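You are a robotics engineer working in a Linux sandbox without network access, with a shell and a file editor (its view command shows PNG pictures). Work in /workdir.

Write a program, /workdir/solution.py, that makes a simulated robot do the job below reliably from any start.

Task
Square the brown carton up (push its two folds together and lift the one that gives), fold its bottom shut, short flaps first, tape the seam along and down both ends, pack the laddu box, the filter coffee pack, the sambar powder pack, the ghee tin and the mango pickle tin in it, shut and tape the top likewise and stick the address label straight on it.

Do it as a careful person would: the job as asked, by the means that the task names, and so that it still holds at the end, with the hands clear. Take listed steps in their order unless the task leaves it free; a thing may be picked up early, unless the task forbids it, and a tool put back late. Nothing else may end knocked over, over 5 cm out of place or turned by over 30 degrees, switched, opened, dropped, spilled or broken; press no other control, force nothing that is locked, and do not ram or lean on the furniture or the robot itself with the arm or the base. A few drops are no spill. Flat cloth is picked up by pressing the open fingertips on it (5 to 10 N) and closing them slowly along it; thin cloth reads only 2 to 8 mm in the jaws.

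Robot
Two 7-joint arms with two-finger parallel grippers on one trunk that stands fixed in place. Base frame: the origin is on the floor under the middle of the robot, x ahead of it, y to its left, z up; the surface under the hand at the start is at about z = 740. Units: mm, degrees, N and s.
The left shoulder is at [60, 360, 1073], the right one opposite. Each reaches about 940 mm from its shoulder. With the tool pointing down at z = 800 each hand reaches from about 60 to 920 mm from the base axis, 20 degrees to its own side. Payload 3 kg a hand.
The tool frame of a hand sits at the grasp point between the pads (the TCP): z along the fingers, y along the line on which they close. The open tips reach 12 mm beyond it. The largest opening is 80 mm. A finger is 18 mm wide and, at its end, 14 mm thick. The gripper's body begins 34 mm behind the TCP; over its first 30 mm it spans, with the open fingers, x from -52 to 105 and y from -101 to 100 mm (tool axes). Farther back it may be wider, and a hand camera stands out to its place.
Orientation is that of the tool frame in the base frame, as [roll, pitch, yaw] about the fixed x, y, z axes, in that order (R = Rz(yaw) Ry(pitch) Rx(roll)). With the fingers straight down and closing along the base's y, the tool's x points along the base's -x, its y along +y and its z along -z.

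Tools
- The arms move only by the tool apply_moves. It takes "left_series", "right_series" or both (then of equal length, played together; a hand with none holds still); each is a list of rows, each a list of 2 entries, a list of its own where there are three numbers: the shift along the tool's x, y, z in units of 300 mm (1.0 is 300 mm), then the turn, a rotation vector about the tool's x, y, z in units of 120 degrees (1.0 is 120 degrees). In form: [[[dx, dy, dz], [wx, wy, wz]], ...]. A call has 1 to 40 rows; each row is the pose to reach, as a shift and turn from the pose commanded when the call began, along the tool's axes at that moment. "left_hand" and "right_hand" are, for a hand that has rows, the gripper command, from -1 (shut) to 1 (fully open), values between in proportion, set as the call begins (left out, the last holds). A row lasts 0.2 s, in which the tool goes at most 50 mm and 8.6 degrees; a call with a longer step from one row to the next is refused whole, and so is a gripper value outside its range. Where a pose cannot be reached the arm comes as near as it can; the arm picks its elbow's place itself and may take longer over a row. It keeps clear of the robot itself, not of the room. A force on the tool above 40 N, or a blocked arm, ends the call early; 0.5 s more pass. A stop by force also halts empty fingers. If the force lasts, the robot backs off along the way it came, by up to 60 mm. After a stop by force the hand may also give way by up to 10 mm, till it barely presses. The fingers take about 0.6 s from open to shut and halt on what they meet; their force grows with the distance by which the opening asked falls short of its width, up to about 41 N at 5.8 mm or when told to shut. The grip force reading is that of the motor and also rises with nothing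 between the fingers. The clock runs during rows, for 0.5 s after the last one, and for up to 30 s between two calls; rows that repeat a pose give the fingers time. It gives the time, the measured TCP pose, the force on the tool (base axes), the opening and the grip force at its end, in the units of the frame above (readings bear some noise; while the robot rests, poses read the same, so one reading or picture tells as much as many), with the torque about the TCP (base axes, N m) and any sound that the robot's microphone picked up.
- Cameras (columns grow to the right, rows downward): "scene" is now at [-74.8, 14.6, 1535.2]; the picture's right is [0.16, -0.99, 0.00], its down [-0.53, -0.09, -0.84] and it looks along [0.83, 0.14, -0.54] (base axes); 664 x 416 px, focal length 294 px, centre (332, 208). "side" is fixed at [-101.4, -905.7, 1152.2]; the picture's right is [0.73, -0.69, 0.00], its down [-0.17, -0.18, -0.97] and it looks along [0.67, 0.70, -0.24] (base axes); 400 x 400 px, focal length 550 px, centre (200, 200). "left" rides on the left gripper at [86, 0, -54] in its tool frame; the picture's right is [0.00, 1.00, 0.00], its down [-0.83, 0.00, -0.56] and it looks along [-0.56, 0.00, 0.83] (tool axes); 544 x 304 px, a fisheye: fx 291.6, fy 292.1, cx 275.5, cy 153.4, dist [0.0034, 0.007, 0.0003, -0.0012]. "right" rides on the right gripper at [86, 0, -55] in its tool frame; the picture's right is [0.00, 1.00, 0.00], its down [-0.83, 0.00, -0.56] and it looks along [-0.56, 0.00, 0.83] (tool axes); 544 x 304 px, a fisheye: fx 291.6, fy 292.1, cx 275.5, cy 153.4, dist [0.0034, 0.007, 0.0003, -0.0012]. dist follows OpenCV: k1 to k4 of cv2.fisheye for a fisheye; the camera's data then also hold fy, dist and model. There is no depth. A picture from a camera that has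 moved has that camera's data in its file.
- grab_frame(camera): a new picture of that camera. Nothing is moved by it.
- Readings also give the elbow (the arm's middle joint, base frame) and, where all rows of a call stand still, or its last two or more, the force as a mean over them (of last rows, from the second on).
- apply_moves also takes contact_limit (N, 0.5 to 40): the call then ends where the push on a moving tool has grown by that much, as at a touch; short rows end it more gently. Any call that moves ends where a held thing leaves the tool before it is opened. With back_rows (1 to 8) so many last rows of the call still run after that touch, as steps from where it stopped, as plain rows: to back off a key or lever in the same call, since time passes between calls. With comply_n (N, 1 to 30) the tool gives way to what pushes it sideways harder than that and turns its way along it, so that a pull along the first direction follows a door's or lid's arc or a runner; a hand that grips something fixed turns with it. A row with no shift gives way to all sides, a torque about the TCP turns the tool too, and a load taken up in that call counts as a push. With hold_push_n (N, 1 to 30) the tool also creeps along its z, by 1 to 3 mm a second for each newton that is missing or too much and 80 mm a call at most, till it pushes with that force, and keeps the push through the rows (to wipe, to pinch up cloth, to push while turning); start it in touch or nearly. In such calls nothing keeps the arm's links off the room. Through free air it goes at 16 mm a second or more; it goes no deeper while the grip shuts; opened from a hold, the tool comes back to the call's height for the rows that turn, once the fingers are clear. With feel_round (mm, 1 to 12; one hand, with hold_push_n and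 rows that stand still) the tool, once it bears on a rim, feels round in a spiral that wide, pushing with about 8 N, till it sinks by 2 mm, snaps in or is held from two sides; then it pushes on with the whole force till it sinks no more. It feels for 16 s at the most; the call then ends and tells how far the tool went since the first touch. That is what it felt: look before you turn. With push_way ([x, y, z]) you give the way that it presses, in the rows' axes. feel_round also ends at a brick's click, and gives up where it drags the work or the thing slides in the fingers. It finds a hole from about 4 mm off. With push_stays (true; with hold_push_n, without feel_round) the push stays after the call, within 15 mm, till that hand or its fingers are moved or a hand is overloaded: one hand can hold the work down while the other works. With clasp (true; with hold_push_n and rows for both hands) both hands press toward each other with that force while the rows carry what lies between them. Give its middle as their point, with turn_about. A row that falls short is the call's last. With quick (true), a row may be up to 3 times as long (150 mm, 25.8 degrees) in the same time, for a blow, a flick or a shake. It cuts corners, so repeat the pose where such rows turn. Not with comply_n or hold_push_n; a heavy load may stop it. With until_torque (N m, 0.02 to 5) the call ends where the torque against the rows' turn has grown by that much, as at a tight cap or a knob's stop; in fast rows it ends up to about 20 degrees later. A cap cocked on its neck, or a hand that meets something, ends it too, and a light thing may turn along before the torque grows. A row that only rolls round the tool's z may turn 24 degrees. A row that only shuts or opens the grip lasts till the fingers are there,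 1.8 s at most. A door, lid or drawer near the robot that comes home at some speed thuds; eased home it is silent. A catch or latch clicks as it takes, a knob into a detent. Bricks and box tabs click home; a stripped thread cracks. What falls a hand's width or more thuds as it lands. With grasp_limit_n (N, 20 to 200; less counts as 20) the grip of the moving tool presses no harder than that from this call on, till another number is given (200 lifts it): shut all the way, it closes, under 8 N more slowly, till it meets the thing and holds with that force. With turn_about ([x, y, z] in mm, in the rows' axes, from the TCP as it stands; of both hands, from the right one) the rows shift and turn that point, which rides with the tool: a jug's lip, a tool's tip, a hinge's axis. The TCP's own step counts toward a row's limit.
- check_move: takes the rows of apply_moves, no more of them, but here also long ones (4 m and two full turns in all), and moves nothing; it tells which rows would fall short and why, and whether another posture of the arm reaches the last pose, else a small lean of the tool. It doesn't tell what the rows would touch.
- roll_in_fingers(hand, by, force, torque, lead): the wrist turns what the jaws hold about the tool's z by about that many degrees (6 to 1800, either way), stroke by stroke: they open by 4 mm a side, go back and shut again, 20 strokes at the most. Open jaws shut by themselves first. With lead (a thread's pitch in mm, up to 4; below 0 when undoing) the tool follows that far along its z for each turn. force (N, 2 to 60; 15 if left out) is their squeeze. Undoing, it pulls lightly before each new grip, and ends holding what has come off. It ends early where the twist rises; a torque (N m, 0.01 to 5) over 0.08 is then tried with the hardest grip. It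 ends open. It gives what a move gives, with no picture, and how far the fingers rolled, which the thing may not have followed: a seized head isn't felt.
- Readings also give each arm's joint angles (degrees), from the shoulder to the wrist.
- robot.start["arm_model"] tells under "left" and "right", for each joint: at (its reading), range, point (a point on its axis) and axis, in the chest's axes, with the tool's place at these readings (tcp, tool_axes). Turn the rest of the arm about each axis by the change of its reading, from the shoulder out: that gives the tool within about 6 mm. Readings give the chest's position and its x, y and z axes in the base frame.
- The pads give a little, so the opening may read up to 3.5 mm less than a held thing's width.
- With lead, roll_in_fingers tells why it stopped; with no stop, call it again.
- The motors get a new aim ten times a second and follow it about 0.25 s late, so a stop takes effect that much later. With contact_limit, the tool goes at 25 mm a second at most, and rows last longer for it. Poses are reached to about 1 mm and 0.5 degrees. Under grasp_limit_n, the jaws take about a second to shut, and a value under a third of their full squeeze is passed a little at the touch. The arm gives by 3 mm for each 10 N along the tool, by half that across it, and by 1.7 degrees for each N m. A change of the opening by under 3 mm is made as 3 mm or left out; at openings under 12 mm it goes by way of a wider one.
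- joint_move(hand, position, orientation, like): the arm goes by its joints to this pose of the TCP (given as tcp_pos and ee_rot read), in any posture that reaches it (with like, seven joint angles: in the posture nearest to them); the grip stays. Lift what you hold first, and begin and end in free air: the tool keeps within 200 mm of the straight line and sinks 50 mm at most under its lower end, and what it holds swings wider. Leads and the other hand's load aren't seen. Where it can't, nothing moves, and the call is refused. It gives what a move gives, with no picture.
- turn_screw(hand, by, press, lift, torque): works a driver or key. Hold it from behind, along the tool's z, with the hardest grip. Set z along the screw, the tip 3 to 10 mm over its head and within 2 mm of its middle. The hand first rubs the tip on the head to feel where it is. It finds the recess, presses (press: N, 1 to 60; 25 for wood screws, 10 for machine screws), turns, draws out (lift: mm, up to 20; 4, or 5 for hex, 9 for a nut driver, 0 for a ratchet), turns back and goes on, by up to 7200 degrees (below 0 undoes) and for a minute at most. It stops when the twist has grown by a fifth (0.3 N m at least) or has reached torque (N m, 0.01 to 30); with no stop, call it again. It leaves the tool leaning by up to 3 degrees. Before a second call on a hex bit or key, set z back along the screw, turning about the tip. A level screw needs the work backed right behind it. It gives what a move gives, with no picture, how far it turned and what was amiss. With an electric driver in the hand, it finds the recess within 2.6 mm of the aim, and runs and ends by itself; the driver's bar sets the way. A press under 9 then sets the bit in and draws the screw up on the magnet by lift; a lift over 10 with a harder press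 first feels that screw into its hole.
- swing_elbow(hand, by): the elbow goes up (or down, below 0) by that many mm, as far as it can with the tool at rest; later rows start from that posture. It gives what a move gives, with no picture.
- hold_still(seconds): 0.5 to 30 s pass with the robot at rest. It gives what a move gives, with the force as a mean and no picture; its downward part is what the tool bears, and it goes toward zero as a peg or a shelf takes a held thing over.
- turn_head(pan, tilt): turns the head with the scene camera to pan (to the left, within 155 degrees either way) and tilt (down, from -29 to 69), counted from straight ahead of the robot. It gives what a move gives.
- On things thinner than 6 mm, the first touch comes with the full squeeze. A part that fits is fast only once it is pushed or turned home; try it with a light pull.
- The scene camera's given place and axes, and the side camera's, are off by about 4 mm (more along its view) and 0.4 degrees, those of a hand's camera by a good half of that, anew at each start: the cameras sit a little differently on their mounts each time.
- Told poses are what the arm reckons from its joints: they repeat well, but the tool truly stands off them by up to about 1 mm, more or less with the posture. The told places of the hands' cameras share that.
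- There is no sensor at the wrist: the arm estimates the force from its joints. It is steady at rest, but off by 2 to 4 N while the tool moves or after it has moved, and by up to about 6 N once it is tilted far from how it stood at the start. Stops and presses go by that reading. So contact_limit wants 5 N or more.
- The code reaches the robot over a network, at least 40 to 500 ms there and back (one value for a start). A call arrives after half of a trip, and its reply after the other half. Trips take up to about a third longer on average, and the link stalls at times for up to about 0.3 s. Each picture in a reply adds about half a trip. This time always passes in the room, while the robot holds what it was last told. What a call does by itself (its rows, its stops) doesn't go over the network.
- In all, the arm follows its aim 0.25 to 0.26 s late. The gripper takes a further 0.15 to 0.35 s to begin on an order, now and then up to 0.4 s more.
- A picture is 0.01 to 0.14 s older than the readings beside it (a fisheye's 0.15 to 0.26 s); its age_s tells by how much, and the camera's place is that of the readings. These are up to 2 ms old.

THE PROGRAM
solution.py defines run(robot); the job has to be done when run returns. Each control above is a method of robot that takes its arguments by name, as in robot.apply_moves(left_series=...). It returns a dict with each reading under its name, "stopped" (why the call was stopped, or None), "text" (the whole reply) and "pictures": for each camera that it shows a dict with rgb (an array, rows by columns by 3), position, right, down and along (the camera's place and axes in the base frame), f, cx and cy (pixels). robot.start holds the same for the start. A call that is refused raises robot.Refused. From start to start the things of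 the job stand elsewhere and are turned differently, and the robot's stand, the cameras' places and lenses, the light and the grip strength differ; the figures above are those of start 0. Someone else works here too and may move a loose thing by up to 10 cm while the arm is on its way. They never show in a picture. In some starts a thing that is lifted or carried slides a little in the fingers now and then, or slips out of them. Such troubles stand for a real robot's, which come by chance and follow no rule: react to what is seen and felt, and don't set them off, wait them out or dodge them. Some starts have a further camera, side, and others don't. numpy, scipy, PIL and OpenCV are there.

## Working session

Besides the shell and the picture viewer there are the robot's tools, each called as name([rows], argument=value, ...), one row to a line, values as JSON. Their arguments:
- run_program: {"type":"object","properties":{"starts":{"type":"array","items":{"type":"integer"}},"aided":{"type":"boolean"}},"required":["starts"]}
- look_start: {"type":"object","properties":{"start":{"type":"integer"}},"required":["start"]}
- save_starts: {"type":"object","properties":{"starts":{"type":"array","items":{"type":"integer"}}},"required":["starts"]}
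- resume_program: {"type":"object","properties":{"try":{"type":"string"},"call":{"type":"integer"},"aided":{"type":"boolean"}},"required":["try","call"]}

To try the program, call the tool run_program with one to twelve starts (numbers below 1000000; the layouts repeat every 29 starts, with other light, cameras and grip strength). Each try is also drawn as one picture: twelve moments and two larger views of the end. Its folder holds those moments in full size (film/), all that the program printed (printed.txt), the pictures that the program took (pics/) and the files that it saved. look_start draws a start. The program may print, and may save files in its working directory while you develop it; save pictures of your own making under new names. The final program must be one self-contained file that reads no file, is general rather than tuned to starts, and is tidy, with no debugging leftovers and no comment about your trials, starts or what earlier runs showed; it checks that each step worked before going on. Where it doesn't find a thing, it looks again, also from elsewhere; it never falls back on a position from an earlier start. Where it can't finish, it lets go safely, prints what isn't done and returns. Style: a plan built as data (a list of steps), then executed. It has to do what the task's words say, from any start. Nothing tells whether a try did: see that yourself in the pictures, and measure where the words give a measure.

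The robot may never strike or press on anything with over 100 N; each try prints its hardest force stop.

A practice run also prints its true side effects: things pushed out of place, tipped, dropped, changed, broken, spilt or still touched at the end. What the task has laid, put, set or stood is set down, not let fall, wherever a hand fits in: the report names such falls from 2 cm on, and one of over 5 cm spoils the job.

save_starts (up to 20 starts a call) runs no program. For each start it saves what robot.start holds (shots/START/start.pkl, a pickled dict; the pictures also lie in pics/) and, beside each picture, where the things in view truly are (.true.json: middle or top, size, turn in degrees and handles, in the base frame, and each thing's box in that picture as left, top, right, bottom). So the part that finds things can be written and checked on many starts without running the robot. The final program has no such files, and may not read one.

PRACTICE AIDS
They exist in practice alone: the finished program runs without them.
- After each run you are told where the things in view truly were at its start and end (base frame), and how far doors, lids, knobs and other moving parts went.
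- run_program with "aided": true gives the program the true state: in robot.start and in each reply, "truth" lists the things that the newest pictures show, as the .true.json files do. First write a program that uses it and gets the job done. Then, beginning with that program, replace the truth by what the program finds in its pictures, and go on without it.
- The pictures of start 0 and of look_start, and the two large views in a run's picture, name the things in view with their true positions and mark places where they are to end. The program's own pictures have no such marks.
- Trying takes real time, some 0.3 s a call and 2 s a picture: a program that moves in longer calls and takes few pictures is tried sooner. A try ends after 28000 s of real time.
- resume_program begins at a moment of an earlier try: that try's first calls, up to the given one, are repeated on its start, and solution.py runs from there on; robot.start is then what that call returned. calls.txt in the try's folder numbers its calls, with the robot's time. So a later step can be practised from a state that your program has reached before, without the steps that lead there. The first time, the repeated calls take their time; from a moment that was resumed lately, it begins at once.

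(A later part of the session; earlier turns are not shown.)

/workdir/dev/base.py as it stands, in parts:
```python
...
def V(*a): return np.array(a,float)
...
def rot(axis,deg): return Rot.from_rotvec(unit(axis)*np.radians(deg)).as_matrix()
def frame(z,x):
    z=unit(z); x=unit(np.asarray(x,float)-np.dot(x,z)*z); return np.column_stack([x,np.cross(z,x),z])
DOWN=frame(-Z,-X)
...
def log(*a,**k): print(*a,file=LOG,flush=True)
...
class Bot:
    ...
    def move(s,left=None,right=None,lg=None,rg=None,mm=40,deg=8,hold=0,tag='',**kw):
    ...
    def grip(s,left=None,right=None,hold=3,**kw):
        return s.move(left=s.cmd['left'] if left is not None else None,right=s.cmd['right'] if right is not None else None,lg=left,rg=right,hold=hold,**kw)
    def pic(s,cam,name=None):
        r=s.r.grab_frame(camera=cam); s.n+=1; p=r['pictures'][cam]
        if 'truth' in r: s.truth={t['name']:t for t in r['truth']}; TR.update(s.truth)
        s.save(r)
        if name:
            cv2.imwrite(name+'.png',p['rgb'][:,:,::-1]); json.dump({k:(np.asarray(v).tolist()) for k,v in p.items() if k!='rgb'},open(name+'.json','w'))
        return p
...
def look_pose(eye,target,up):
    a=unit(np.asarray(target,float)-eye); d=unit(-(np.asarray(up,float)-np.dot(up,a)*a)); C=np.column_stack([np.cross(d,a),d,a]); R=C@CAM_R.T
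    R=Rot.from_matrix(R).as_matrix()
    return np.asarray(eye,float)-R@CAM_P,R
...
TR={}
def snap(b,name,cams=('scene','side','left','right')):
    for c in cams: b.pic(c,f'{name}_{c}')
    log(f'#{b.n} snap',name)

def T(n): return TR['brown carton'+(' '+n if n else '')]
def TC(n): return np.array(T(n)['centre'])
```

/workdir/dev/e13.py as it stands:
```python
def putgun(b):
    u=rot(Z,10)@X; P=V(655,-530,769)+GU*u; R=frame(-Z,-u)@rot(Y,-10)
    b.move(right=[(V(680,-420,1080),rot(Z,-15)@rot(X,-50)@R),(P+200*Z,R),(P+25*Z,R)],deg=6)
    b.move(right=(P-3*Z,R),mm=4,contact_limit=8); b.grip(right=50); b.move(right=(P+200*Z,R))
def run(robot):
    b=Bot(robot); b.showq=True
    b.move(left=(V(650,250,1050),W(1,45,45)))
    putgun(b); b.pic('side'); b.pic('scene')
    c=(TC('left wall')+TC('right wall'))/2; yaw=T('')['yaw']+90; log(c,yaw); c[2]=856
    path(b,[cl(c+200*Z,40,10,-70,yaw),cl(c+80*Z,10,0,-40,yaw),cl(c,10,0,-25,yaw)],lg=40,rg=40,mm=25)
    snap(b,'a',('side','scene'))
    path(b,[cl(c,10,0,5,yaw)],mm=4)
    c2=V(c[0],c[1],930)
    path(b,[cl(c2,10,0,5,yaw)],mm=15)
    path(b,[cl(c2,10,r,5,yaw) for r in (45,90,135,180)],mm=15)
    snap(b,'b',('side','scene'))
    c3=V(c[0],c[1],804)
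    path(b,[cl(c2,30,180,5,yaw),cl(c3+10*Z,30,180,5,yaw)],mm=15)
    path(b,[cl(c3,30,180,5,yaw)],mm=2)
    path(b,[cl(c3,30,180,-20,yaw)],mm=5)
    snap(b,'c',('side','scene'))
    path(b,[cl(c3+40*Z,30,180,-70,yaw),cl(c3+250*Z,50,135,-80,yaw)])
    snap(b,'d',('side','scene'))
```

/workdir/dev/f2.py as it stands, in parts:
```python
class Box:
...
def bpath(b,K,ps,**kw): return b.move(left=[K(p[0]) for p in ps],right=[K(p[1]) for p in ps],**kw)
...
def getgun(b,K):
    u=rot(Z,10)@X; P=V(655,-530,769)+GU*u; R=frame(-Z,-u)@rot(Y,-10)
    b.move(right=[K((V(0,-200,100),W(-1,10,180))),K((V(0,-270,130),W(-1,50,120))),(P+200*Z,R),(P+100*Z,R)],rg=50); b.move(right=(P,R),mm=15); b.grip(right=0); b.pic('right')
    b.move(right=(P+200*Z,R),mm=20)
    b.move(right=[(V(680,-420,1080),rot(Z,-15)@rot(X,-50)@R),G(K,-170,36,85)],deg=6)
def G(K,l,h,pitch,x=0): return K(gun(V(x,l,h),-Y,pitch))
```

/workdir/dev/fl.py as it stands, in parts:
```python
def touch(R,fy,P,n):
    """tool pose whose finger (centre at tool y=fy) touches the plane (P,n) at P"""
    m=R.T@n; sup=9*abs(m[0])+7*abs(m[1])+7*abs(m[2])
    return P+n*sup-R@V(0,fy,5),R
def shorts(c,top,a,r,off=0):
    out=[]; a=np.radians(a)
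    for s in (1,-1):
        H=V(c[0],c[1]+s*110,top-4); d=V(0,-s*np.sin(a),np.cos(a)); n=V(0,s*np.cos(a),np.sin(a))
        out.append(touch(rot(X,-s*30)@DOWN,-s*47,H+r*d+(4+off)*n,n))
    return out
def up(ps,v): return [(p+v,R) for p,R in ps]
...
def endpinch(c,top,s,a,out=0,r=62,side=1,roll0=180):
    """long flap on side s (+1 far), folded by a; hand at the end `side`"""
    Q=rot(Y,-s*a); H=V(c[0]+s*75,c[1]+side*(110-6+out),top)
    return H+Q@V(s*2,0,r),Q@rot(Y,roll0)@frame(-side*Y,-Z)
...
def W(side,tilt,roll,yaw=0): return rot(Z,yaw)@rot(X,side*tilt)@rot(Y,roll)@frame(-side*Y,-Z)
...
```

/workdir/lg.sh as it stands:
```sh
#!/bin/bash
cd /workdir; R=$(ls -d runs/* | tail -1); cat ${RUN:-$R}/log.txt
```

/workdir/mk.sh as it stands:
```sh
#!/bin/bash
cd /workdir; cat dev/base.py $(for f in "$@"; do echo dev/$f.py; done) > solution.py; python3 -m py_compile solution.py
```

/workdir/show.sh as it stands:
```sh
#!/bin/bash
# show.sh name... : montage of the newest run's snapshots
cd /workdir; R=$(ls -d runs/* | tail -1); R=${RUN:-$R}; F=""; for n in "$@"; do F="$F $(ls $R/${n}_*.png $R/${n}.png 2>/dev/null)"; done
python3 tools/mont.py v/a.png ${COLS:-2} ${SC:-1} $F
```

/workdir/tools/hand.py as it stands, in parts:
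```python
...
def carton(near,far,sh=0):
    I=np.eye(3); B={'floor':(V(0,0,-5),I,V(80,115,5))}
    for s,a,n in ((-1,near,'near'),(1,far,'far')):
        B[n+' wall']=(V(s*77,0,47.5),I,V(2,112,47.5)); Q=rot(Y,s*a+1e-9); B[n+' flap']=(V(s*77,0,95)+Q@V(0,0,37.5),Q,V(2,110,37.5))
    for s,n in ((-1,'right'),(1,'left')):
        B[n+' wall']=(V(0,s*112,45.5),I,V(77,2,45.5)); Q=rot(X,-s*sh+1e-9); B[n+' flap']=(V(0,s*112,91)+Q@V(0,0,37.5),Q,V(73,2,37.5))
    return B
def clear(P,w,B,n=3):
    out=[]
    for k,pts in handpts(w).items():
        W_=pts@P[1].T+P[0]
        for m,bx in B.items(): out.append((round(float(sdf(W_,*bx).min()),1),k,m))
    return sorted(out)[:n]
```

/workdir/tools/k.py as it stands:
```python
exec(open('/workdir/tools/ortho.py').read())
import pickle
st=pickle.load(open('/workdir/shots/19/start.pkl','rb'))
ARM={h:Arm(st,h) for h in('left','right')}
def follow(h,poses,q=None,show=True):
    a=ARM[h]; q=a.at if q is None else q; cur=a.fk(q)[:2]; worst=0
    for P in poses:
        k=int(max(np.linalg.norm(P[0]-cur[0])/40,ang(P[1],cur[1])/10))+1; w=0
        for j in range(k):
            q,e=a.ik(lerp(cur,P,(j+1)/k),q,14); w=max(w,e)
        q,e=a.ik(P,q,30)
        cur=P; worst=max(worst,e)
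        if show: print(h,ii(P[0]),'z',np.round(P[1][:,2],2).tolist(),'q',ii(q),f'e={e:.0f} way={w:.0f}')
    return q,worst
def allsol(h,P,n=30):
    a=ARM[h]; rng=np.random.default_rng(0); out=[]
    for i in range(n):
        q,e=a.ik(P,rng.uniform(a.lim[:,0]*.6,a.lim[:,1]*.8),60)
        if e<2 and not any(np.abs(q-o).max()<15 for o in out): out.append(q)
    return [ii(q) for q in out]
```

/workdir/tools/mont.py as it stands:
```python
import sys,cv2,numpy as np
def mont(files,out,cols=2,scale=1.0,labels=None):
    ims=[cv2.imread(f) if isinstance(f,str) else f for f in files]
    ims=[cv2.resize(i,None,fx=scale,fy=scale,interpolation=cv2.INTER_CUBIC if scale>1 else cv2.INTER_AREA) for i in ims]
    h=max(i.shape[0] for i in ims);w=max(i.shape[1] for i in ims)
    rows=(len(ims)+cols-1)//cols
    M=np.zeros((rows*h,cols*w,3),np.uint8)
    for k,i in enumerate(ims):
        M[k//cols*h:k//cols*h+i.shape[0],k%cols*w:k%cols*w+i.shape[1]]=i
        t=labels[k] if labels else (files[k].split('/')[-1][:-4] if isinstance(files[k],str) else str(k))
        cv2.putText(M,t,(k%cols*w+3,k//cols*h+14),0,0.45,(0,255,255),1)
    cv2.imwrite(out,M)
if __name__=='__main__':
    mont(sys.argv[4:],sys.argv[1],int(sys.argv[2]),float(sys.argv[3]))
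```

View /workdir/v/a.png

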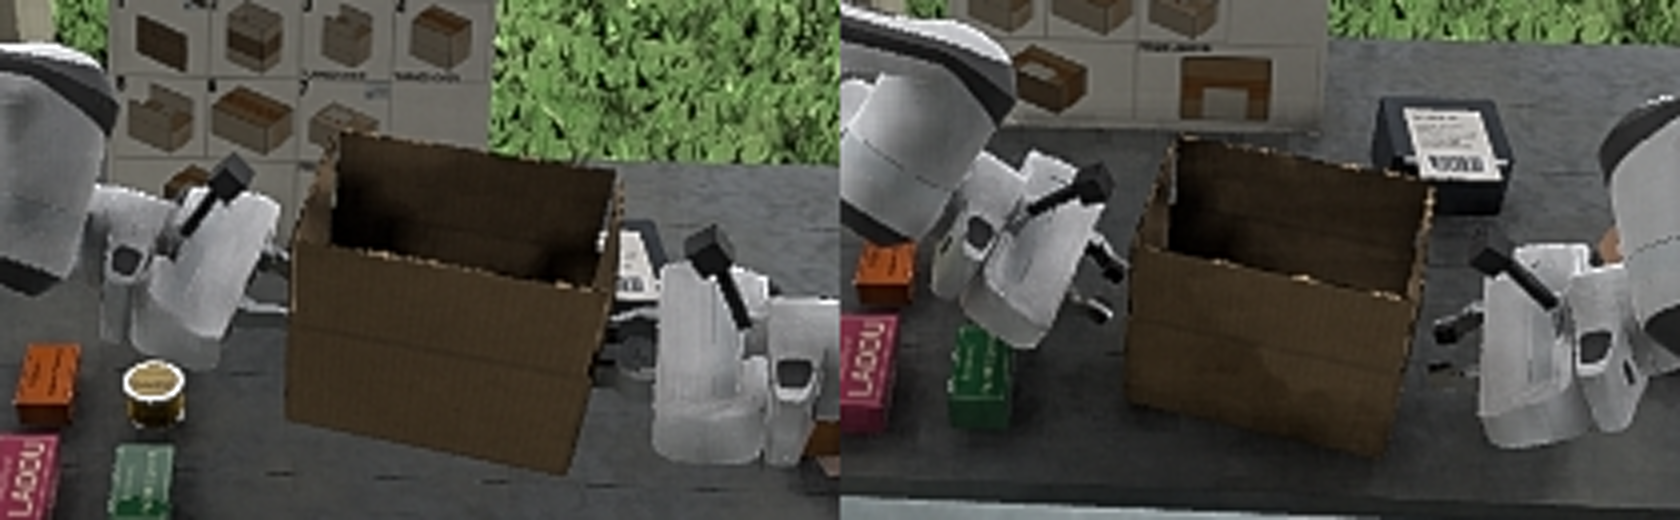

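```bash
cd /workdir; cat > dev/f3.py <<'E'
def spread_short(a,r,off=0):
    out=[]; a=np.radians(a)
    for s in (1,-1):
        H=V(0,s*112,-4); d=V(0,s*np.sin(a),np.cos(a)); n=V(0,-s*np.cos(a),np.sin(a))
        out.append(touch(rot(X,-s*15)@DOWN,-s*47,H+r*d+(2+off)*n,n))
    return out
def spread_long(a,r,off=0,lean=20):
    out=[]; a=np.radians(a)
    for s,side in ((-1,1),(1,-1)):
        H=V(s*77,0,0); d=V(s*np.sin(a),0,np.cos(a)); n=V(-s*np.cos(a),0,np.sin(a))
        R=rot(X,-side*lean)@rot(Y,s*10)@frame(-Z,s*X); m=R.T@n
        sup=9*abs(m[0])+14*abs(m[1])+7*abs(m[2])
        out.append((H+r*d+(2+off+sup)*n-R@V(0,0,5),R))
    return out
E
cat > dev/e15.py <<'E'
def run(robot):
    b=Bot(robot); b.showq=True
    K=Box(V(666,-114,0),-14,849)
    S=spread_short
    bpath(b,K,[up(S(0,60,15),80*Z),S(0,60,15)],lg=80,rg=80,mm=25)
    bpath(b,K,[S(a,58) for a in range(0,106,15)],mm=10); b.pic('side')
    bpath(b,K,[S(a,58) for a in (80,55,40)]+[up(S(40,58),130*Z)],mm=15); b.pic('side')
    S=spread_long
    L=up(S(0,60,8),80*Z)
    b.move(left=K((V(-60,150,160),L[0][1])),right=[K((V(60,-200,170),rot(Z,90)@DOWN)),K((V(70,-120,160),L[1][1]))],lg=0,rg=0)
    bpath(b,K,[L,S(0,60,8)],mm=20); snap(b,'a',('side','scene'))
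    bpath(b,K,[S(a,58) for a in range(0,106,15)],mm=10); snap(b,'b',('side','scene'))
    bpath(b,K,[S(a,58) for a in (80,55,40)]+[up(S(40,58),130*Z)],mm=15)
    b.move(left=(V(600,200,1050),DOWN),right=[(V(750,-300,1050),rot(Z,90)@DOWN),(V(600,-400,1050),DOWN)])
    snap(b,'c',('side','scene'))
E
./mk.sh sq fl f2 f3 e15
```

```text
(no output)
```

resume_program(try="runs/038_start19", call=124, aided=true)

```text
start 19: the program ran to its end; ended at 289 s after 16 calls; force stops 1, the hardest at 44 N; side effects: none; picture: runs/039_start19/film.png
truly, at the start (base frame, mm): brown carton middle [715.0, -65.0, 742.0], turned -90.0 degrees; laddu box middle [630.0, 240.0, 757.0], turned 2.0 degrees; brown carton inside top [670.0, -65.0, 818.0], turned -90.0 degrees; filter coffee pack middle [630.0, 130.0, 758.0], turned 2.0 degrees; sambar powder pack middle [775.0, 240.0, 755.0], turned 2.0 degrees; ghee tin middle [755.0, 135.0, 760.0], turned -90.0 degrees; mango pickle tin middle [850.0, 135.0, 760.0], turned -90.0 degrees; address label middle [920.0, -310.0, 815.0], turned -90.0 degrees; brown carton back bottom flap middle [626.0, -215.0, 751.0], turned to 0.0 degrees (shut 90.0, open 0.0); brown carton right bottom flap middle [630.0, -250.0, 744.0], turned to -0.0 degrees (shut 90.0, open 0.0); brown carton back wall middle [715.0, -215.0, 751.0], turned to 178.0 degrees (shut 90.0, open 0.0); brown carton right wall middle [715.0, -251.0, 744.0], turned to 2.0 degrees (shut 90.0, open 0.0); brown carton back top flap middle [804.0, -215.0, 751.0], turned to 0.0 degrees (shut 90.0, open 0.0); brown carton front bottom flap middle [626.0, -65.0, 742.0], turned to 0.0 degrees (shut 90.0, open 0.0); brown carton left bottom flap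 middle [630.0, -30.0, 748.0], turned to 0.0 degrees (shut 90.0, open 0.0); red tape gun middle [744.0, -496.0, 769.0], turned 10.0 degrees
truly, at the end (base frame, mm): brown carton middle [740.0, -129.0, 792.0], turned -104.0 degrees; laddu box middle [630.0, 240.0, 757.0], turned 2.0 degrees; brown carton inside top [666.0, -110.0, 748.0], turned -104.0 degrees; filter coffee pack middle [630.0, 132.0, 758.0], turned 2.0 degrees; sambar powder pack middle [775.0, 240.0, 755.0], turned 2.0 degrees; ghee tin middle [757.0, 136.0, 760.0], turned -90.0 degrees; mango pickle tin middle [850.0, 135.0, 760.0], turned -90.0 degrees; address label middle [920.0, -310.0, 815.0], turned -90.0 degrees; brown carton right top flap middle [631.0, -248.0, 864.0], turned to -49.7 degrees (shut 90.0, open 0.0); brown carton left top flap middle [700.0, 26.0, 864.0], turned to -50.1 degrees (shut 90.0, open 0.0); brown carton right wall middle [638.0, -220.0, 792.0], turned to 88.7 degrees (shut 90.0, open 0.0); red tape gun middle [742.0, -498.0, 769.0], turned 10.0 degrees; brown carton left wall middle [693.0, -3.0, 792.0], turned to 88.7 degrees (shut 90.0, open 0.0); brown carton back top flap middle [562.0, -87.0, 868.0], turned to -50.0 degrees (shut 90.0, open 0.0); brown carton front top flap middle [768.0, -136.0, 868.0], turned to -49.9 degrees (shut 90.0, open 0.0); brown carton right bottom flap middle [646.0, -182.0, 746.0], turned to 89.9 degrees (shut 90.0, open 0.0)
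truly, parts that move: brown carton back bottom flap turns from 90 (shut) to 0 (open) degrees: 0 at the start, 0 to 90.2 on the way, 90.2 at the end; brown carton right bottom flap turns from 90 (shut) to 0 (open) degrees: -0 at the start, -0 to 90 on the way, 89.9 at the end; brown carton back wall turns from 90 (shut) to 0 (open) degrees: 178 at the start, 91.3 to 178 on the way, 91.3 at the end; brown carton right wall turns from 90 (shut) to 0 (open) degrees: 2 at the start, 2 to 88.7 on the way, 88.7 at the end; brown carton back top flap turns from 90 (shut) to 0 (open) degrees: 0 at the start, -98.7 to 1.1 on the way, -50 at the end; brown carton front bottom flap turns from 90 (shut) to 0 (open) degrees: 0 at the start, 0 to 90.3 on the way, 90.2 at the end; brown carton left bottom flap turns from 90 (shut) to 0 (open) degrees: 0 at the start, 0 to 0 on the way, 0 at the end; brown carton left wall turns from 90 (shut) to 0 (open) degrees: 88.7 at the start, 88.7 to 88.7 on the way, 88.7 at the end
```

```bash
cd /workdir; ./lg.sh | sed 's/[a-z]bf=90 //g' | cut -c1-230; COLS=4 SC=0.8 ./show.sh a b c
```

```text
resumed /workdir/runs/038_start19/states.pkl 26
#27  L[698,14,897] w80.0 q[8,43,22,86,-1,50,12] R[634,-242,896] w80.0 q[-20,21,29,124,6,32,16] | C[741, -132, 792] y-104 t90 btf=1 ftf=1 ltf=2 lw=89 rtf=2 
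#28  L[718,96,832] F[-2,0,3] q[2,47,21,89,0,45,3] R[614,-324,832] F[-1,2,3] q[-26,26,26,129,8,25,5] | C[741, -130, 792] y-105 t90 btf=1 ftf=1 ltf=-100 lw=89 rtf=-99 
#30  L[710,66,1019] e[-1,-2,-1]/0 q[2,33,25,83,1,64,8] R[620,-294,1019] e[0,2,-1]/0 q[-26,5,30,123,15,50,8] | C[741, -129, 792] y-105 t90 btf=1 ftf=1 ltf=-50 lw=89 rtf=-50 
#32  L[643,45,1008] w0.0 q[-2,20,30,110,12,39,5] R[705,-246,1008] w0.0 q[-41,36,56,97,-9,63,-154] | C[741, -129, 792] y-105 t90 btf=1 ftf=1 ltf=-50 lw=89 rtf=-50 
#33  L[610,-99,918] e[0,-1,4]/2 F[2,0,10] q[17,35,24,101,-1,30,23] R[722,-128,917] e[1,1,3]/2 F[-2,1,10] q[-22,48,48,90,-16,54,-144] | C[741, -129, 792] y-105 t90 ltf=-50 lw=89 rtf=-50 
#35 snap a
#36  L[533,-80,852] F[1,1,3] q[16,33,26,119,1,14,23] R[799,-147,852] F[-3,1,4] q[-13,66,42,63,-18,62,-150] | C[740, -128, 792] y-104 t90 btf=-99 ftf=-98 ltf=-50 lw=89 rtf=-50 
#38 snap b
#39  L[567,-89,1036] e[0,-2,-2]/0 q[10,19,32,108,6,38,23] R[766,-139,1037] e[0,2,-1]/1 q[-18,48,49,70,-13,73,-145] | C[740, -129, 792] y-104 t90 btf=-50 ftf=-50 ltf=-50 lw=89 rtf=-50 
#40  L[599,198,1049] e[-1,-2,-1]/0 q[-2,4,19,117,-2,59,18] R[600,-398,1050] q[-22,0,18,122,0,58,-4] | C[740, -129, 792] y-104 t90 btf=-50 ftf=-50 ltf=-50 lw=89 rtf=-50 
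#42 snap c
```

View /workdir/v/a.png

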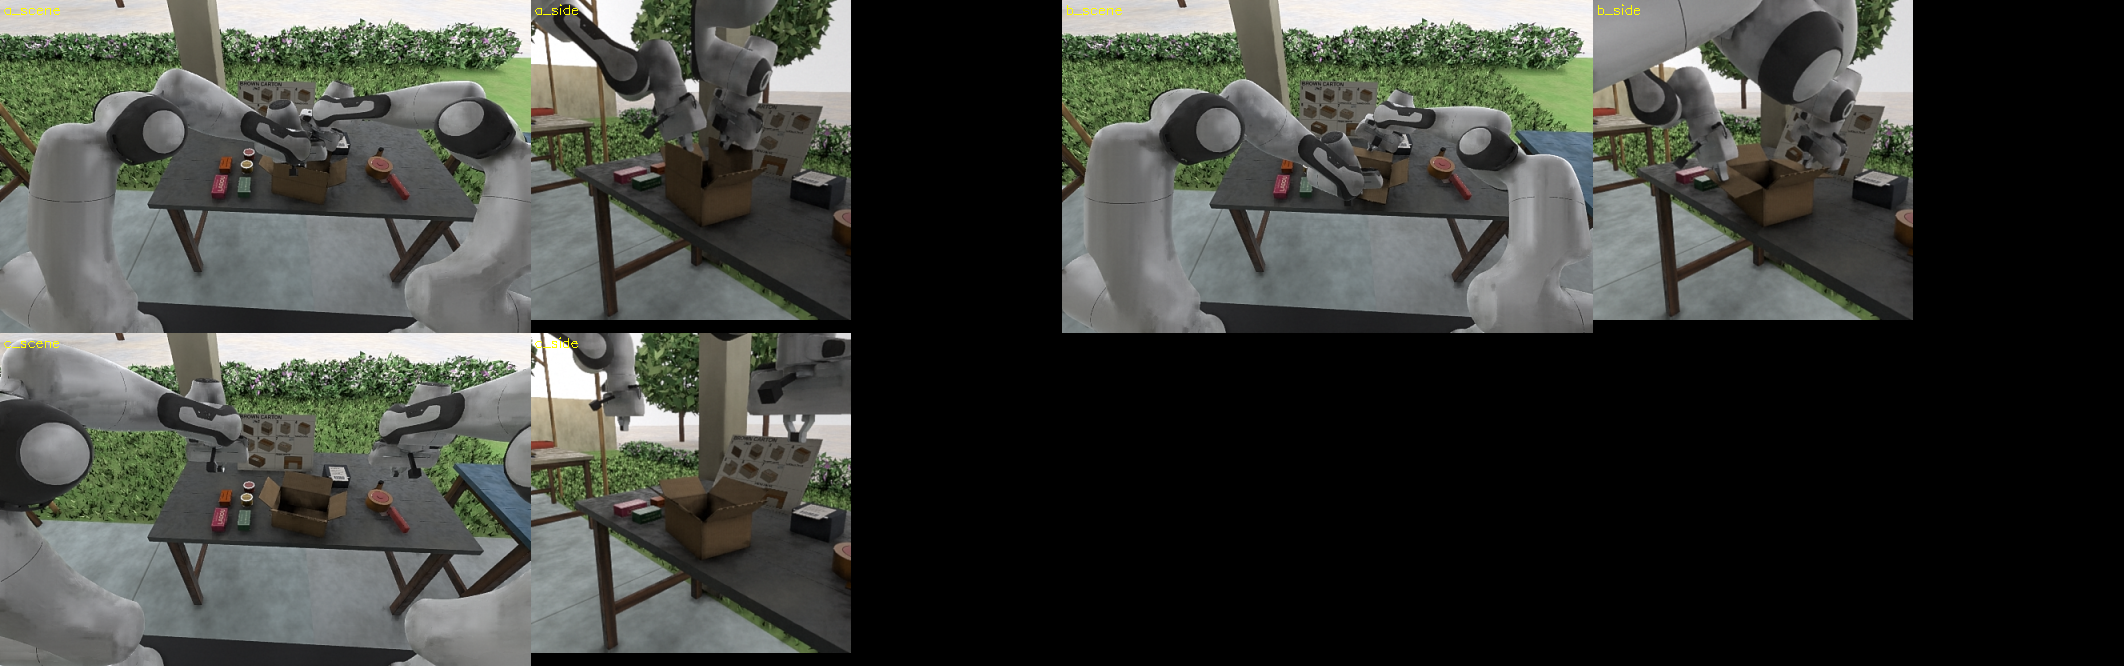

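```bash
cd /workdir; cat > /tmp/p.py <<'E'
exec(open('/workdir/tools/hand.py').read())
FAR=frame(-Z,X)
def place(x,l,z,size,lean,rho,depth=3,lift=0):
    Q=rot(X,-rho+1e-9)  # wrist leans to +y for rho>0
    s=1 if rho>=0 else -1
    low=V(x,l+s*size[1]/2,z+lift)
    return low+Q@V(0,-s*size[1]/2,size[2]-depth),Q@rot(Y,-lean+1e-9)@FAR
I=np.eye(3)
B=carton(50,50,50)
def best(name,size,z,xs,ls,leans,rhos,lifts=(0,6,12)):
    for lift in lifts:
        r=[]
        for x in xs:
            for l in ls:
                for lean in leans:
                    for rho in rhos:
                        P=place(x,l,z,size,lean,rho,3,lift); c=min(clear(P,size[1]+8,B,1)[0],clear((P[0]+25*Z,P[1]),size[1]+8,B,1)[0]); r.append((c,x,l,lean,rho))
        print(name,lift,sorted(r)[::-1][:2])
best('laddu',(110,55,35),0,(0,4,8),(-42,),(15,20,25),(20,25,30))
B['laddu']=(V(4,-42,17.5),I,V(55,27.5,17.5))
best('coffee',(90,50,36),0,(0,4,8),(36,),(15,20,25),(-12,-16,-20,-24),(0,8,14,20))
best('coffee',(90,50,36),0,(0,4,8),(8,14,20),(15,20,25),(0,-8,-12,-16),(0,8,14,20))
B['coffee']=(V(4,36,18),I,V(45,25,18))
best('sambar',(85,50,30),36,(0,4,8),(36,),(15,20),(0,-8,-12,-16),(0,6))
B['sambar']=(V(4,36,51),I,V(42,25,15))
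best('tinN',(54,54,40),35,(-26,),(-42,),(0,5,10,15),(0,6,12),(0,6))
best('tinF',(54,54,40),35,(34,),(-42,),(20,25,30),(0,6,12),(0,6))
E
python3 /tmp/p.py
```

```text
laddu 0 [((0.5, 'box', 'near wall'), 0, -42, 20, 20), ((0.5, 'body', 'left wall'), 8, -42, 25, 25)]
laddu 6 [((3.0, 'cam', 'far flap'), 4, -42, 20, 20), ((3.0, 'body', 'right flap'), 8, -42, 25, 20)]
laddu 12 [((5.0, 'cam', 'far flap'), 8, -42, 20, 20), ((4.5, 'box', 'near wall'), 4, -42, 20, 25)]
coffee 0 [((-3.2, 'finger', 'laddu'), 8, 36, 15, -12), ((-3.2, 'finger', 'laddu'), 4, 36, 15, -12)]
coffee 8 [((-0.6, 'finger', 'laddu'), 0, 36, 15, -16), ((-0.7, 'finger', 'laddu'), 8, 36, 20, -16)]
coffee 14 [((0.8, 'finger', 'laddu'), 8, 36, 25, -16), ((0.8, 'finger', 'laddu'), 8, 36, 20, -16)]
coffee 20 [((2.5, 'body', 'left flap'), 8, 36, 15, -12), ((2.5, 'body', 'left flap'), 4, 36, 15, -12)]
coffee 0 [((-8.5, 'finger', 'laddu'), 8, 20, 25, 0), ((-8.5, 'finger', 'laddu'), 8, 20, 20, 0)]
coffee 8 [((-7.9, 'finger', 'laddu'), 8, 20, 15, 0), ((-7.9, 'finger', 'laddu'), 8, 14, 15, 0)]
coffee 14 [((-1.9, 'finger', 'laddu'), 8, 8, 15, 0), ((-1.9, 'finger', 'laddu'), 4, 8, 15, 0)]
coffee 20 [((1.4, 'finger', 'laddu'), 8, 20, 15, -8), ((1.4, 'finger', 'laddu'), 8, 14, 15, -8)]
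sambar 0 [((9.8, 'finger', 'laddu'), 8, 36, 15, -16), ((9.8, 'finger', 'laddu'), 4, 36, 15, -16)]
sambar 6 [((15.3, 'finger', 'laddu'), 8, 36, 15, -16), ((15.3, 'finger', 'laddu'), 4, 36, 15, -16)]
tinN 0 [((4.8, 'finger', 'sambar'), -26, -42, 0, 6), ((1.0, 'finger', 'sambar'), -26, -42, 0, 12)]
tinN 6 [((5.3, 'finger', 'sambar'), -26, -42, 0, 6), ((5.2, 'finger', 'sambar'), -26, -42, 5, 6)]
tinF 0 [((1.1, 'finger', 'sambar'), 34, -42, 25, 12), ((1.0, 'finger', 'sambar'), 34, -42, 30, 12)]
tinF 6 [((2.5, 'body', 'right flap'), 34, -42, 20, 6), ((2.2, 'finger', 'sambar'), 34, -42, 30, 12)]
```

```bash
cd /workdir; cat >> dev/f3.py <<'E'
FAR=frame(-Z,X)
def place(x,l,z,size,lean,rho,depth=3,lift=0):
    Q=rot(X,-rho+1e-9); s=1 if rho>=0 else -1
    low=V(x,l+s*size[1]/2,z+lift)
    return low+Q@V(0,-s*size[1]/2,size[2]-depth),Q@rot(Y,-lean+1e-9)@FAR
E
cat > dev/e16.py <<'E'
def run(robot):
    b=Bot(robot); b.showq=True
    K=Box(V(666,-110,0),-14,749)
    b.move(left=[(V(620,200,1000),rot(Z,-90)@DOWN),(V(620,200,1000),rot(Y,-20)@FAR)],lg=80)
    for name,size,x,l,z,lean,rho,lift in (('laddu box',(110,55,35),6,-43,0,20,20,10),('filter coffee pack',(90,50,36),6,38,0,20,-16,14),('sambar powder pack',(85,50,30),6,38,36,17,-12,2),('ghee tin',(54,54,40),-24,-43,35,5,8,2),('mango pickle tin',(54,54,40),34,-43,35,25,10,4)):
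        t=TR[name]; p=np.array(t['centre']); p[2]=740+size[2]-3; yaw=t['yaw'] if 'tin' not in name else -14
        R=rot(Z,yaw)@rot(Y,-lean)@FAR
        b.move(left=[(V(p[0],p[1],950),R),(p+40*Z,R)],lg=min(80,size[1]+20)); b.move(left=(p,R),mm=12); b.grip(left=0,grasp_limit_n=20,hold=6)
        P=K(place(x,l,z,size,lean,rho,3,lift))
        b.move(left=[(p+200*Z,R),(V(P[0][0],P[0][1],980),P[1]),(P[0]+60*Z,P[1])],mm=25)
        b.move(left=P,mm=6,contact_limit=6)
        if name[0] in 'lm': snap(b,name[0],('side','left'))
        b.grip(left=size[1]+8); b.move(left=(V(P[0][0],P[0][1],980),P[1]),mm=20)
        b.pic('left'); log(name,(K.Q.T@(TR[name]['centre']-K.o)),TR[name]['yaw'],TR[name]['tilt'])
    snap(b,'c',('side','left'))
    b.move(left=[(V(620,200,1000),rot(Z,-90)@DOWN),(V(600,200,1050),DOWN)]); b.pic('scene')
E
./mk.sh sq fl f2 f3 e16; tail -1 runs/039*/calls.txt
```

```text
140 288.9 s grab_frame
```

resume_program(try="runs/039_start19", call=140, aided=true)

```text
start 19: the program ran to its end; ended at 404 s after 49 calls; force stops 0; side effects: none; picture: runs/040_start19/film.png
truly, at the start (base frame, mm): brown carton middle [715.0, -65.0, 742.0], turned -90.0 degrees; laddu box middle [630.0, 240.0, 757.0], turned 2.0 degrees; brown carton inside top [670.0, -65.0, 818.0], turned -90.0 degrees; filter coffee pack middle [630.0, 130.0, 758.0], turned 2.0 degrees; sambar powder pack middle [775.0, 240.0, 755.0], turned 2.0 degrees; ghee tin middle [755.0, 135.0, 760.0], turned -90.0 degrees; mango pickle tin middle [850.0, 135.0, 760.0], turned -90.0 degrees; address label middle [920.0, -310.0, 815.0], turned -90.0 degrees; brown carton back bottom flap middle [626.0, -215.0, 751.0], turned to 0.0 degrees (shut 90.0, open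 0.0); brown carton right bottom flap middle [630.0, -250.0, 744.0], turned to -0.0 degrees (shut 90.0, open 0.0); brown carton back wall middle [715.0, -215.0, 751.0], turned to 178.0 degrees (shut 90.0, open 0.0); brown carton right wall middle [715.0, -251.0, 744.0], turned to 2.0 degrees (shut 90.0, open 0.0); brown carton back top flap middle [804.0, -215.0, 751.0], turned to 0.0 degrees (shut 90.0, open 0.0); brown carton front bottom flap middle [626.0, -65.0, 742.0], turned to 0.0 degrees (shut 90.0, open 0.0); brown carton left bottom flap middle [630.0, -30.0, 748.0], turned to 0.0 degrees (shut 90.0, open 0.0); red tape gun middle [744.0, -496.0, 769.0], turned 10.0 degrees
truly, at the end (base frame, mm): brown carton middle [736.0, -153.0, 792.0], turned -106.0 degrees; laddu box middle [658.0, -174.0, 766.0], turned -15.0 degrees; brown carton inside top [662.0, -131.0, 748.0], turned -106.0 degrees; filter coffee pack middle [677.0, -90.0, 765.0], turned -14.0 degrees; sambar powder pack middle [679.0, -88.0, 798.0], turned -15.0 degrees; ghee tin middle [637.0, -135.0, 798.0], turned -90.0 degrees; mango pickle tin middle [691.0, -152.0, 798.0], turned -90.0 degrees; address label middle [920.0, -310.0, 815.0], turned -90.0 degrees; brown carton right top flap middle [622.0, -268.0, 864.0], turned to -49.5 degrees (shut 90.0, open 0.0); brown carton left top flap middle [702.0, 8.0, 857.0], turned to -62.5 degrees (shut 90.0, open 0.0); brown carton right wall middle [630.0, -240.0, 792.0], turned to 88.7 degrees (shut 90.0, open 0.0); red tape gun middle [742.0, -498.0, 769.0], turned 10.0 degrees; brown carton front top flap middle [763.0, -161.0, 868.0], turned to -49.7 degrees (shut 90.0, open 0.0); brown carton back top flap middle [559.0, -104.0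, 868.0], turned to -49.8 degrees (shut 90.0, open 0.0); brown carton left wall middle [693.0, -25.0, 792.0], turned to 88.7 degrees (shut 90.0, open 0.0); brown carton right bottom flap middle [640.0, -203.0, 745.0], turned to 89.7 degrees (shut 90.0, open 0.0)
truly, parts that move: brown carton back bottom flap turns from 90 (shut) to 0 (open) degrees: 0 at the start, 0 to 90.2 on the way, 90 at the end; brown carton right bottom flap turns from 90 (shut) to 0 (open) degrees: -0 at the start, -0 to 89.9 on the way, 89.7 at the end; brown carton back wall turns from 90 (shut) to 0 (open) degrees: 178 at the start, 91.3 to 178 on the way, 91.3 at the end; brown carton right wall turns from 90 (shut) to 0 (open) degrees: 2 at the start, 2 to 88.7 on the way, 88.7 at the end; brown carton back top flap turns from 90 (shut) to 0 (open) degrees: 0 at the start, -98.7 to 1.1 on the way, -49.8 at the end; brown carton front bottom flap turns from 90 (shut) to 0 (open) degrees: 0 at the start, 0 to 90.2 on the way, 90 at the end; brown carton left bottom flap turns from 90 (shut) to 0 (open) degrees: 0 at the start, 0 to 89.9 on the way, 89.7 at the end; brown carton left top flap turns from 90 (shut) to 0 (open) degrees: 1.5 at the start, -111.6 to 1.5 on the way, -62.5 at the end
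```

```bash
cd /workdir; ./lg.sh | sed 's/[a-z]bf=90 //g; s/ q\[[^]]*\]//; s/ t90//; s/lw=89//' | cut -c1-150; COLS=3 SC=1 ./show.sh l m c
```

```text
resumed /workdir/runs/039_start19/states.pkl 40
#41  L[618,198,1000] e[-2,-2,0]/0 w79.3 | C[740, -129, 792] y-104 btf=-50 ltf=-50  rtf=-50 
#42  L[628,239,812] w75.3 | C[740, -129, 792] y-104 btf=-50 ltf=-50  rtf=-50 
#43  L[629,240,772] | C[740, -129, 792] y-104 ltf=-50  rtf=-50 
#44  L[628,240,772] w54.0 | C[740, -129, 792] y-104 ltf=-50  rtf=-50 
#45  L[664,-142,856] e[0,-1,-2]/0 | C[740, -129, 792] y-104 btf=-50 ftf=-50 rtf=-50 rw=89 
#46  L[664,-142,797] e[-1,-1,-2]/0 | C[740, -129, 792] y-104 ftf=-50 rtf=-50 rw=89 
#48 snap l
#49  L[664,-142,797] w62.9 | C[740, -129, 792] y-104 ftf=-50 rtf=-50 rw=89 
#50  L[664,-142,978] e[-1,-1,-2]/0 | C[740, -129, 792] y-104 btf=-50 ftf=-50 ltf=-50  rtf=-50 
laddu box [  7.5 -46.6  16. ] -13.0 0
#52  L[629,131,812] F[-3,2,2] w69.9 | C[742, -130, 792] y-106 btf=-50 ltf=-50  rtf=-50 
#53  L[629,131,773] F[1,1,3] | C[742, -130, 792] y-106 btf=-50 ltf=-50  rtf=-50 
#54  L[629,132,773] w49.1 | C[742, -130, 792] y-106 btf=-50 ltf=-50  rtf=-50 
#55  L[678,-85,860] | C[742, -130, 792] y-106 btf=-50 ftf=-50 ltf=-50  
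#56  L[678,-85,800] e[-1,-1,-2]/0 F[1,3,1] | C[742, -130, 792] y-106 ftf=-50 ltf=-50  
#57  L[678,-85,800] w58.0 | C[742, -131, 792] y-106 ftf=-50 ltf=-50  
#58  L[678,-86,978] e[-1,-1,-2]/0 | C[742, -131, 792] y-106 btf=-50 ftf=-50 ltf=-50  rtf=-50 
filter coffee pack [ 7.1 42.  16. ] -14.0 0
#60  L[773,240,807] w69.9 | C[742, -131, 792] y-106 btf=-50 ftf=-50 ltf=-50  rtf=-50 
#61  L[774,240,766] | C[742, -131, 792] y-106 btf=-50 ftf=-50 ltf=-50  rtf=-50 
#62  L[774,240,767] w48.9 | C[742, -131, 792] y-106 btf=-50 ftf=-50 ltf=-50  rtf=-50 
#63  L[679,-81,877] | C[742, -131, 792] y-106 btf=-50 ftf=-50 ltf=-50  
#64  L[679,-81,816] e[0,0,-2]/0 F[0,4,1] | C[742, -131, 792] y-106 btf=-50 ftf=-50 ltf=-50  
#65  L[679,-81,817] e[-1,0,-2]/0 F[0,3,2] w57.9 | C[742, -131, 792] y-106 btf=-50 ftf=-50 ltf=-50  
#66  L[679,-81,978] e[-1,-1,-2]/0 | C[742, -131, 792] y-106 btf=-50 ftf=-50 ltf=-50  rtf=-50 
sambar powder pack [ 8.3 37.1 49. ] -14.0 0
#68  L[756,136,818] F[-1,2,4] w73.8 | C[737, -147, 792] y-106 ftf=-50 ltf=-82  rtf=-50 
#69  L[756,137,777] F[0,2,4] | C[737, -147, 792] y-106 ftf=-50 ltf=-112  rtf=-50 
#70  L[756,136,778] F[0,3,4] w53.6 | C[737, -148, 792] y-106 ltf=-111  rtf=-50 
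#71  L[633,-142,884] e[0,-1,-2]/0 | C[735, -153, 792] y-106 btf=-50 ftf=-50 rtf=-50 rw=89 
#72  L[634,-141,831] e[0,0,5]/1 | C[735, -153, 792] y-106 btf=-50 rtf=-50 rw=89 stopped in row 10 (left hand): the force on the tool changed by as muc
#73  L[634,-141,831] w62.4 | C[736, -153, 792] y-106 btf=-50 rtf=-50 rw=89 
#74  L[634,-140,980] | C[736, -153, 792] y-106 btf=-50 ftf=-50 ltf=-62  rtf=-50 
ghee tin [-22.1 -35.4  50. ] -90.0 8
#76  L[850,135,816] w74.5 | C[736, -153, 792] y-106 ftf=-50 ltf=-62  rtf=-50 
#77  L[850,134,776] F[4,1,1] | C[736, -153, 792] y-106 ftf=-50 ltf=-62  rtf=-50 
#78  L[850,134,776] w53.6 | C[736, -153, 792] y-106 ftf=-50 ltf=-62  rtf=-50 
#79  L[690,-154,890] | C[736, -153, 792] y-106 btf=-50 ftf=-50  rtf=-50 
#80  L[690,-154,834] e[0,-1,5]/0 | C[736, -153, 792] y-106 ftf=-50  stopped in row 10 (left hand): the force on the tool changed by as much as 
#82 snap m
#83  L[690,-154,835] F[-1,2,3] w62.4 | C[736, -153, 792] y-106 ftf=-50  
#84  L[691,-153,979] | C[736, -153, 792] y-106 btf=-50 ftf=-50 ltf=-62  rtf=-50 
mango pickle tin [ 34.4 -34.7  49. ] -90.0 11
#87 snap c
#88  L[602,200,1050] | C[736, -153, 792] y-106 btf=-50 ftf=-50 ltf=-62  rtf=-50 
```

View /workdir/v/a.png

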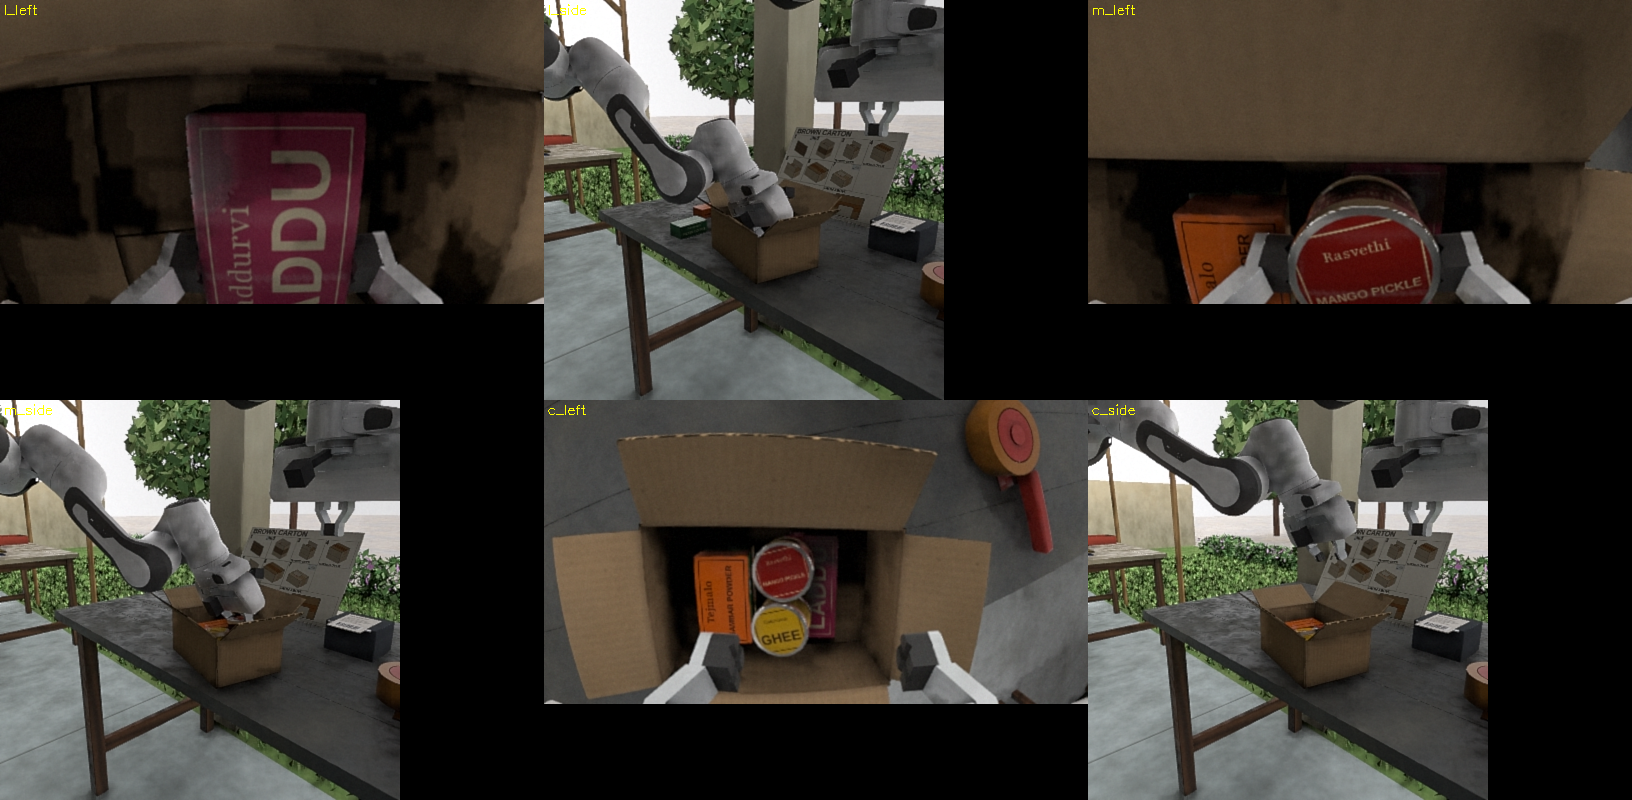

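```bash
cd /workdir; cat >> dev/f3.py <<'E'
def getK(b,top):
    b.pic('scene'); b.pic('side'); yaw=T('')['yaw']+90; c=TC('')+rot(Z,yaw)@X*(-77 if TC('')[0]>680 else 77); log('K',c,yaw); return Box(c,yaw,top)
E
cat > dev/e17.py <<'E'
def run(robot):
    b=Bot(robot); b.showq=True
    K=getK(b,849)
    S=lambda a,r,off=0: shorts(O,0,a,r,off)
    bpath(b,K,[up(S(-65,88,8),110*Z),S(-65,88,8)],lg=80,rg=80,mm=20)
    bpath(b,K,[S(-60,72,12),S(-45,62,8),S(-20,58,3)]+[S(a,r) for a,r in ((0,58),(15,58),(30,58),(45,58),(60,56),(75,54),(90,52))],mm=8)
    bpath(b,K,[S(a,r) for a,r in ((100,52),(106,52))],mm=4); b.pic('side')
    bpath(b,K,[S(a,52) for a in (90,70,50)]+[up(S(40,55),60*Z)],mm=10)
    HS=lambda h: K((V(-42,0,12+h),DOWN))
    E=lambda s,a,o=0: K(endpinch(O,-1,s,a,o,r=64,side=-1))
    b.move(left=HS(110),right=[K((V(30,-230,170),W(-1,45,180))),E(1,-50,70)],rg=70)
    b.move(left=HS(50),mm=15); b.move(left=HS(-1),mm=5)
    b.move(right=E(1,-50),mm=10); b.grip(right=0); snap(b,'a',('side',))
    b.move(right=[E(1,a) for a in range(-42,75,8)]+[E(1,74)],deg=6); b.pic('side')
    b.move(right=[E(1,a) for a in range(68,41,-6)],deg=6); b.grip(right=16); b.move(right=E(1,44,50),mm=10)
    b.move(left=HS(60),mm=10)
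    H=lambda h,x=0,l=50: K(touch(W(1,60,0),0,V(x,l,4+h),Z))
    b.move(left=[HS(130),H(130,-0)],right=[E(1,20,70),E(-1,-50,70)],rg=70)
    b.move(right=E(-1,-50),mm=10); b.grip(right=0); snap(b,'b',('side',))
    b.move(right=[E(-1,a) for a in range(-42,75,8)]+[E(-1,74)],deg=6)
    b.move(left=H(65,10),mm=15); b.move(left=H(13,10),mm=4)
    b.grip(right=10); b.move(right=E(-1,72,50),mm=10)
    b.move(left=[H(0,5),H(-13,0,48)],mm=3); snap(b,'c',('side',))
    getgun(b,K); K=getK(b,849)
    b.move(right=[G(K,-170,-45,85),G(K,-140,-45,85)],mm=15)
    b.move(right=G(K,-116,-45,85),mm=3)
    b.move(right=G(K,-118,0,85),mm=5)
    b.move(right=[G(K,-118,8,85),G(K,-112,12,85),G(K,-100,12,85)],mm=4,deg=3)
    b.move(right=[G(K,-60,12,85)],mm=6,deg=3)
    b.move(left=H(20),mm=5)
    b.move(left=[H(60,0,90),H(100,0,300),(V(600,480,1150),DOWN)],mm=20)
    b.move(right=[G(K,l,9,p) for l,p in ((-20,70),(20,55),(60,45),(85,45),(105,45))],mm=6,deg=3)
    b.move(right=[G(K,112,10,45),G(K,124,6,35),G(K,124,-8,25)],mm=4,deg=3)
    b.move(right=G(K,120,-8,25),mm=3)
    b.move(right=G(K,120,-55,25),mm=4); snap(b,'d',('side',))
    b.move(right=[G(K,l,-55,p) for l,p in ((135,25),(140,40),(150,55),(165,70),(180,85),(200,85),(230,85))],mm=10)
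    b.move(right=G(K,230,200,85)); b.move(right=G(K,-200,200,85))
    putgun(b)
    b.move(left=look_pose(K((V(0,300,150),DOWN))[0],K((V(0,60,-20),DOWN))[0],Z)); snap(b,'e',('left','side','scene'))
E
sed -n 1,4p dev/e13.py >> dev/f3.py; ./mk.sh sq fl f2 f3 e17; tail -1 runs/040*/calls.txt
```

```text
189 403.8 s grab_frame
```

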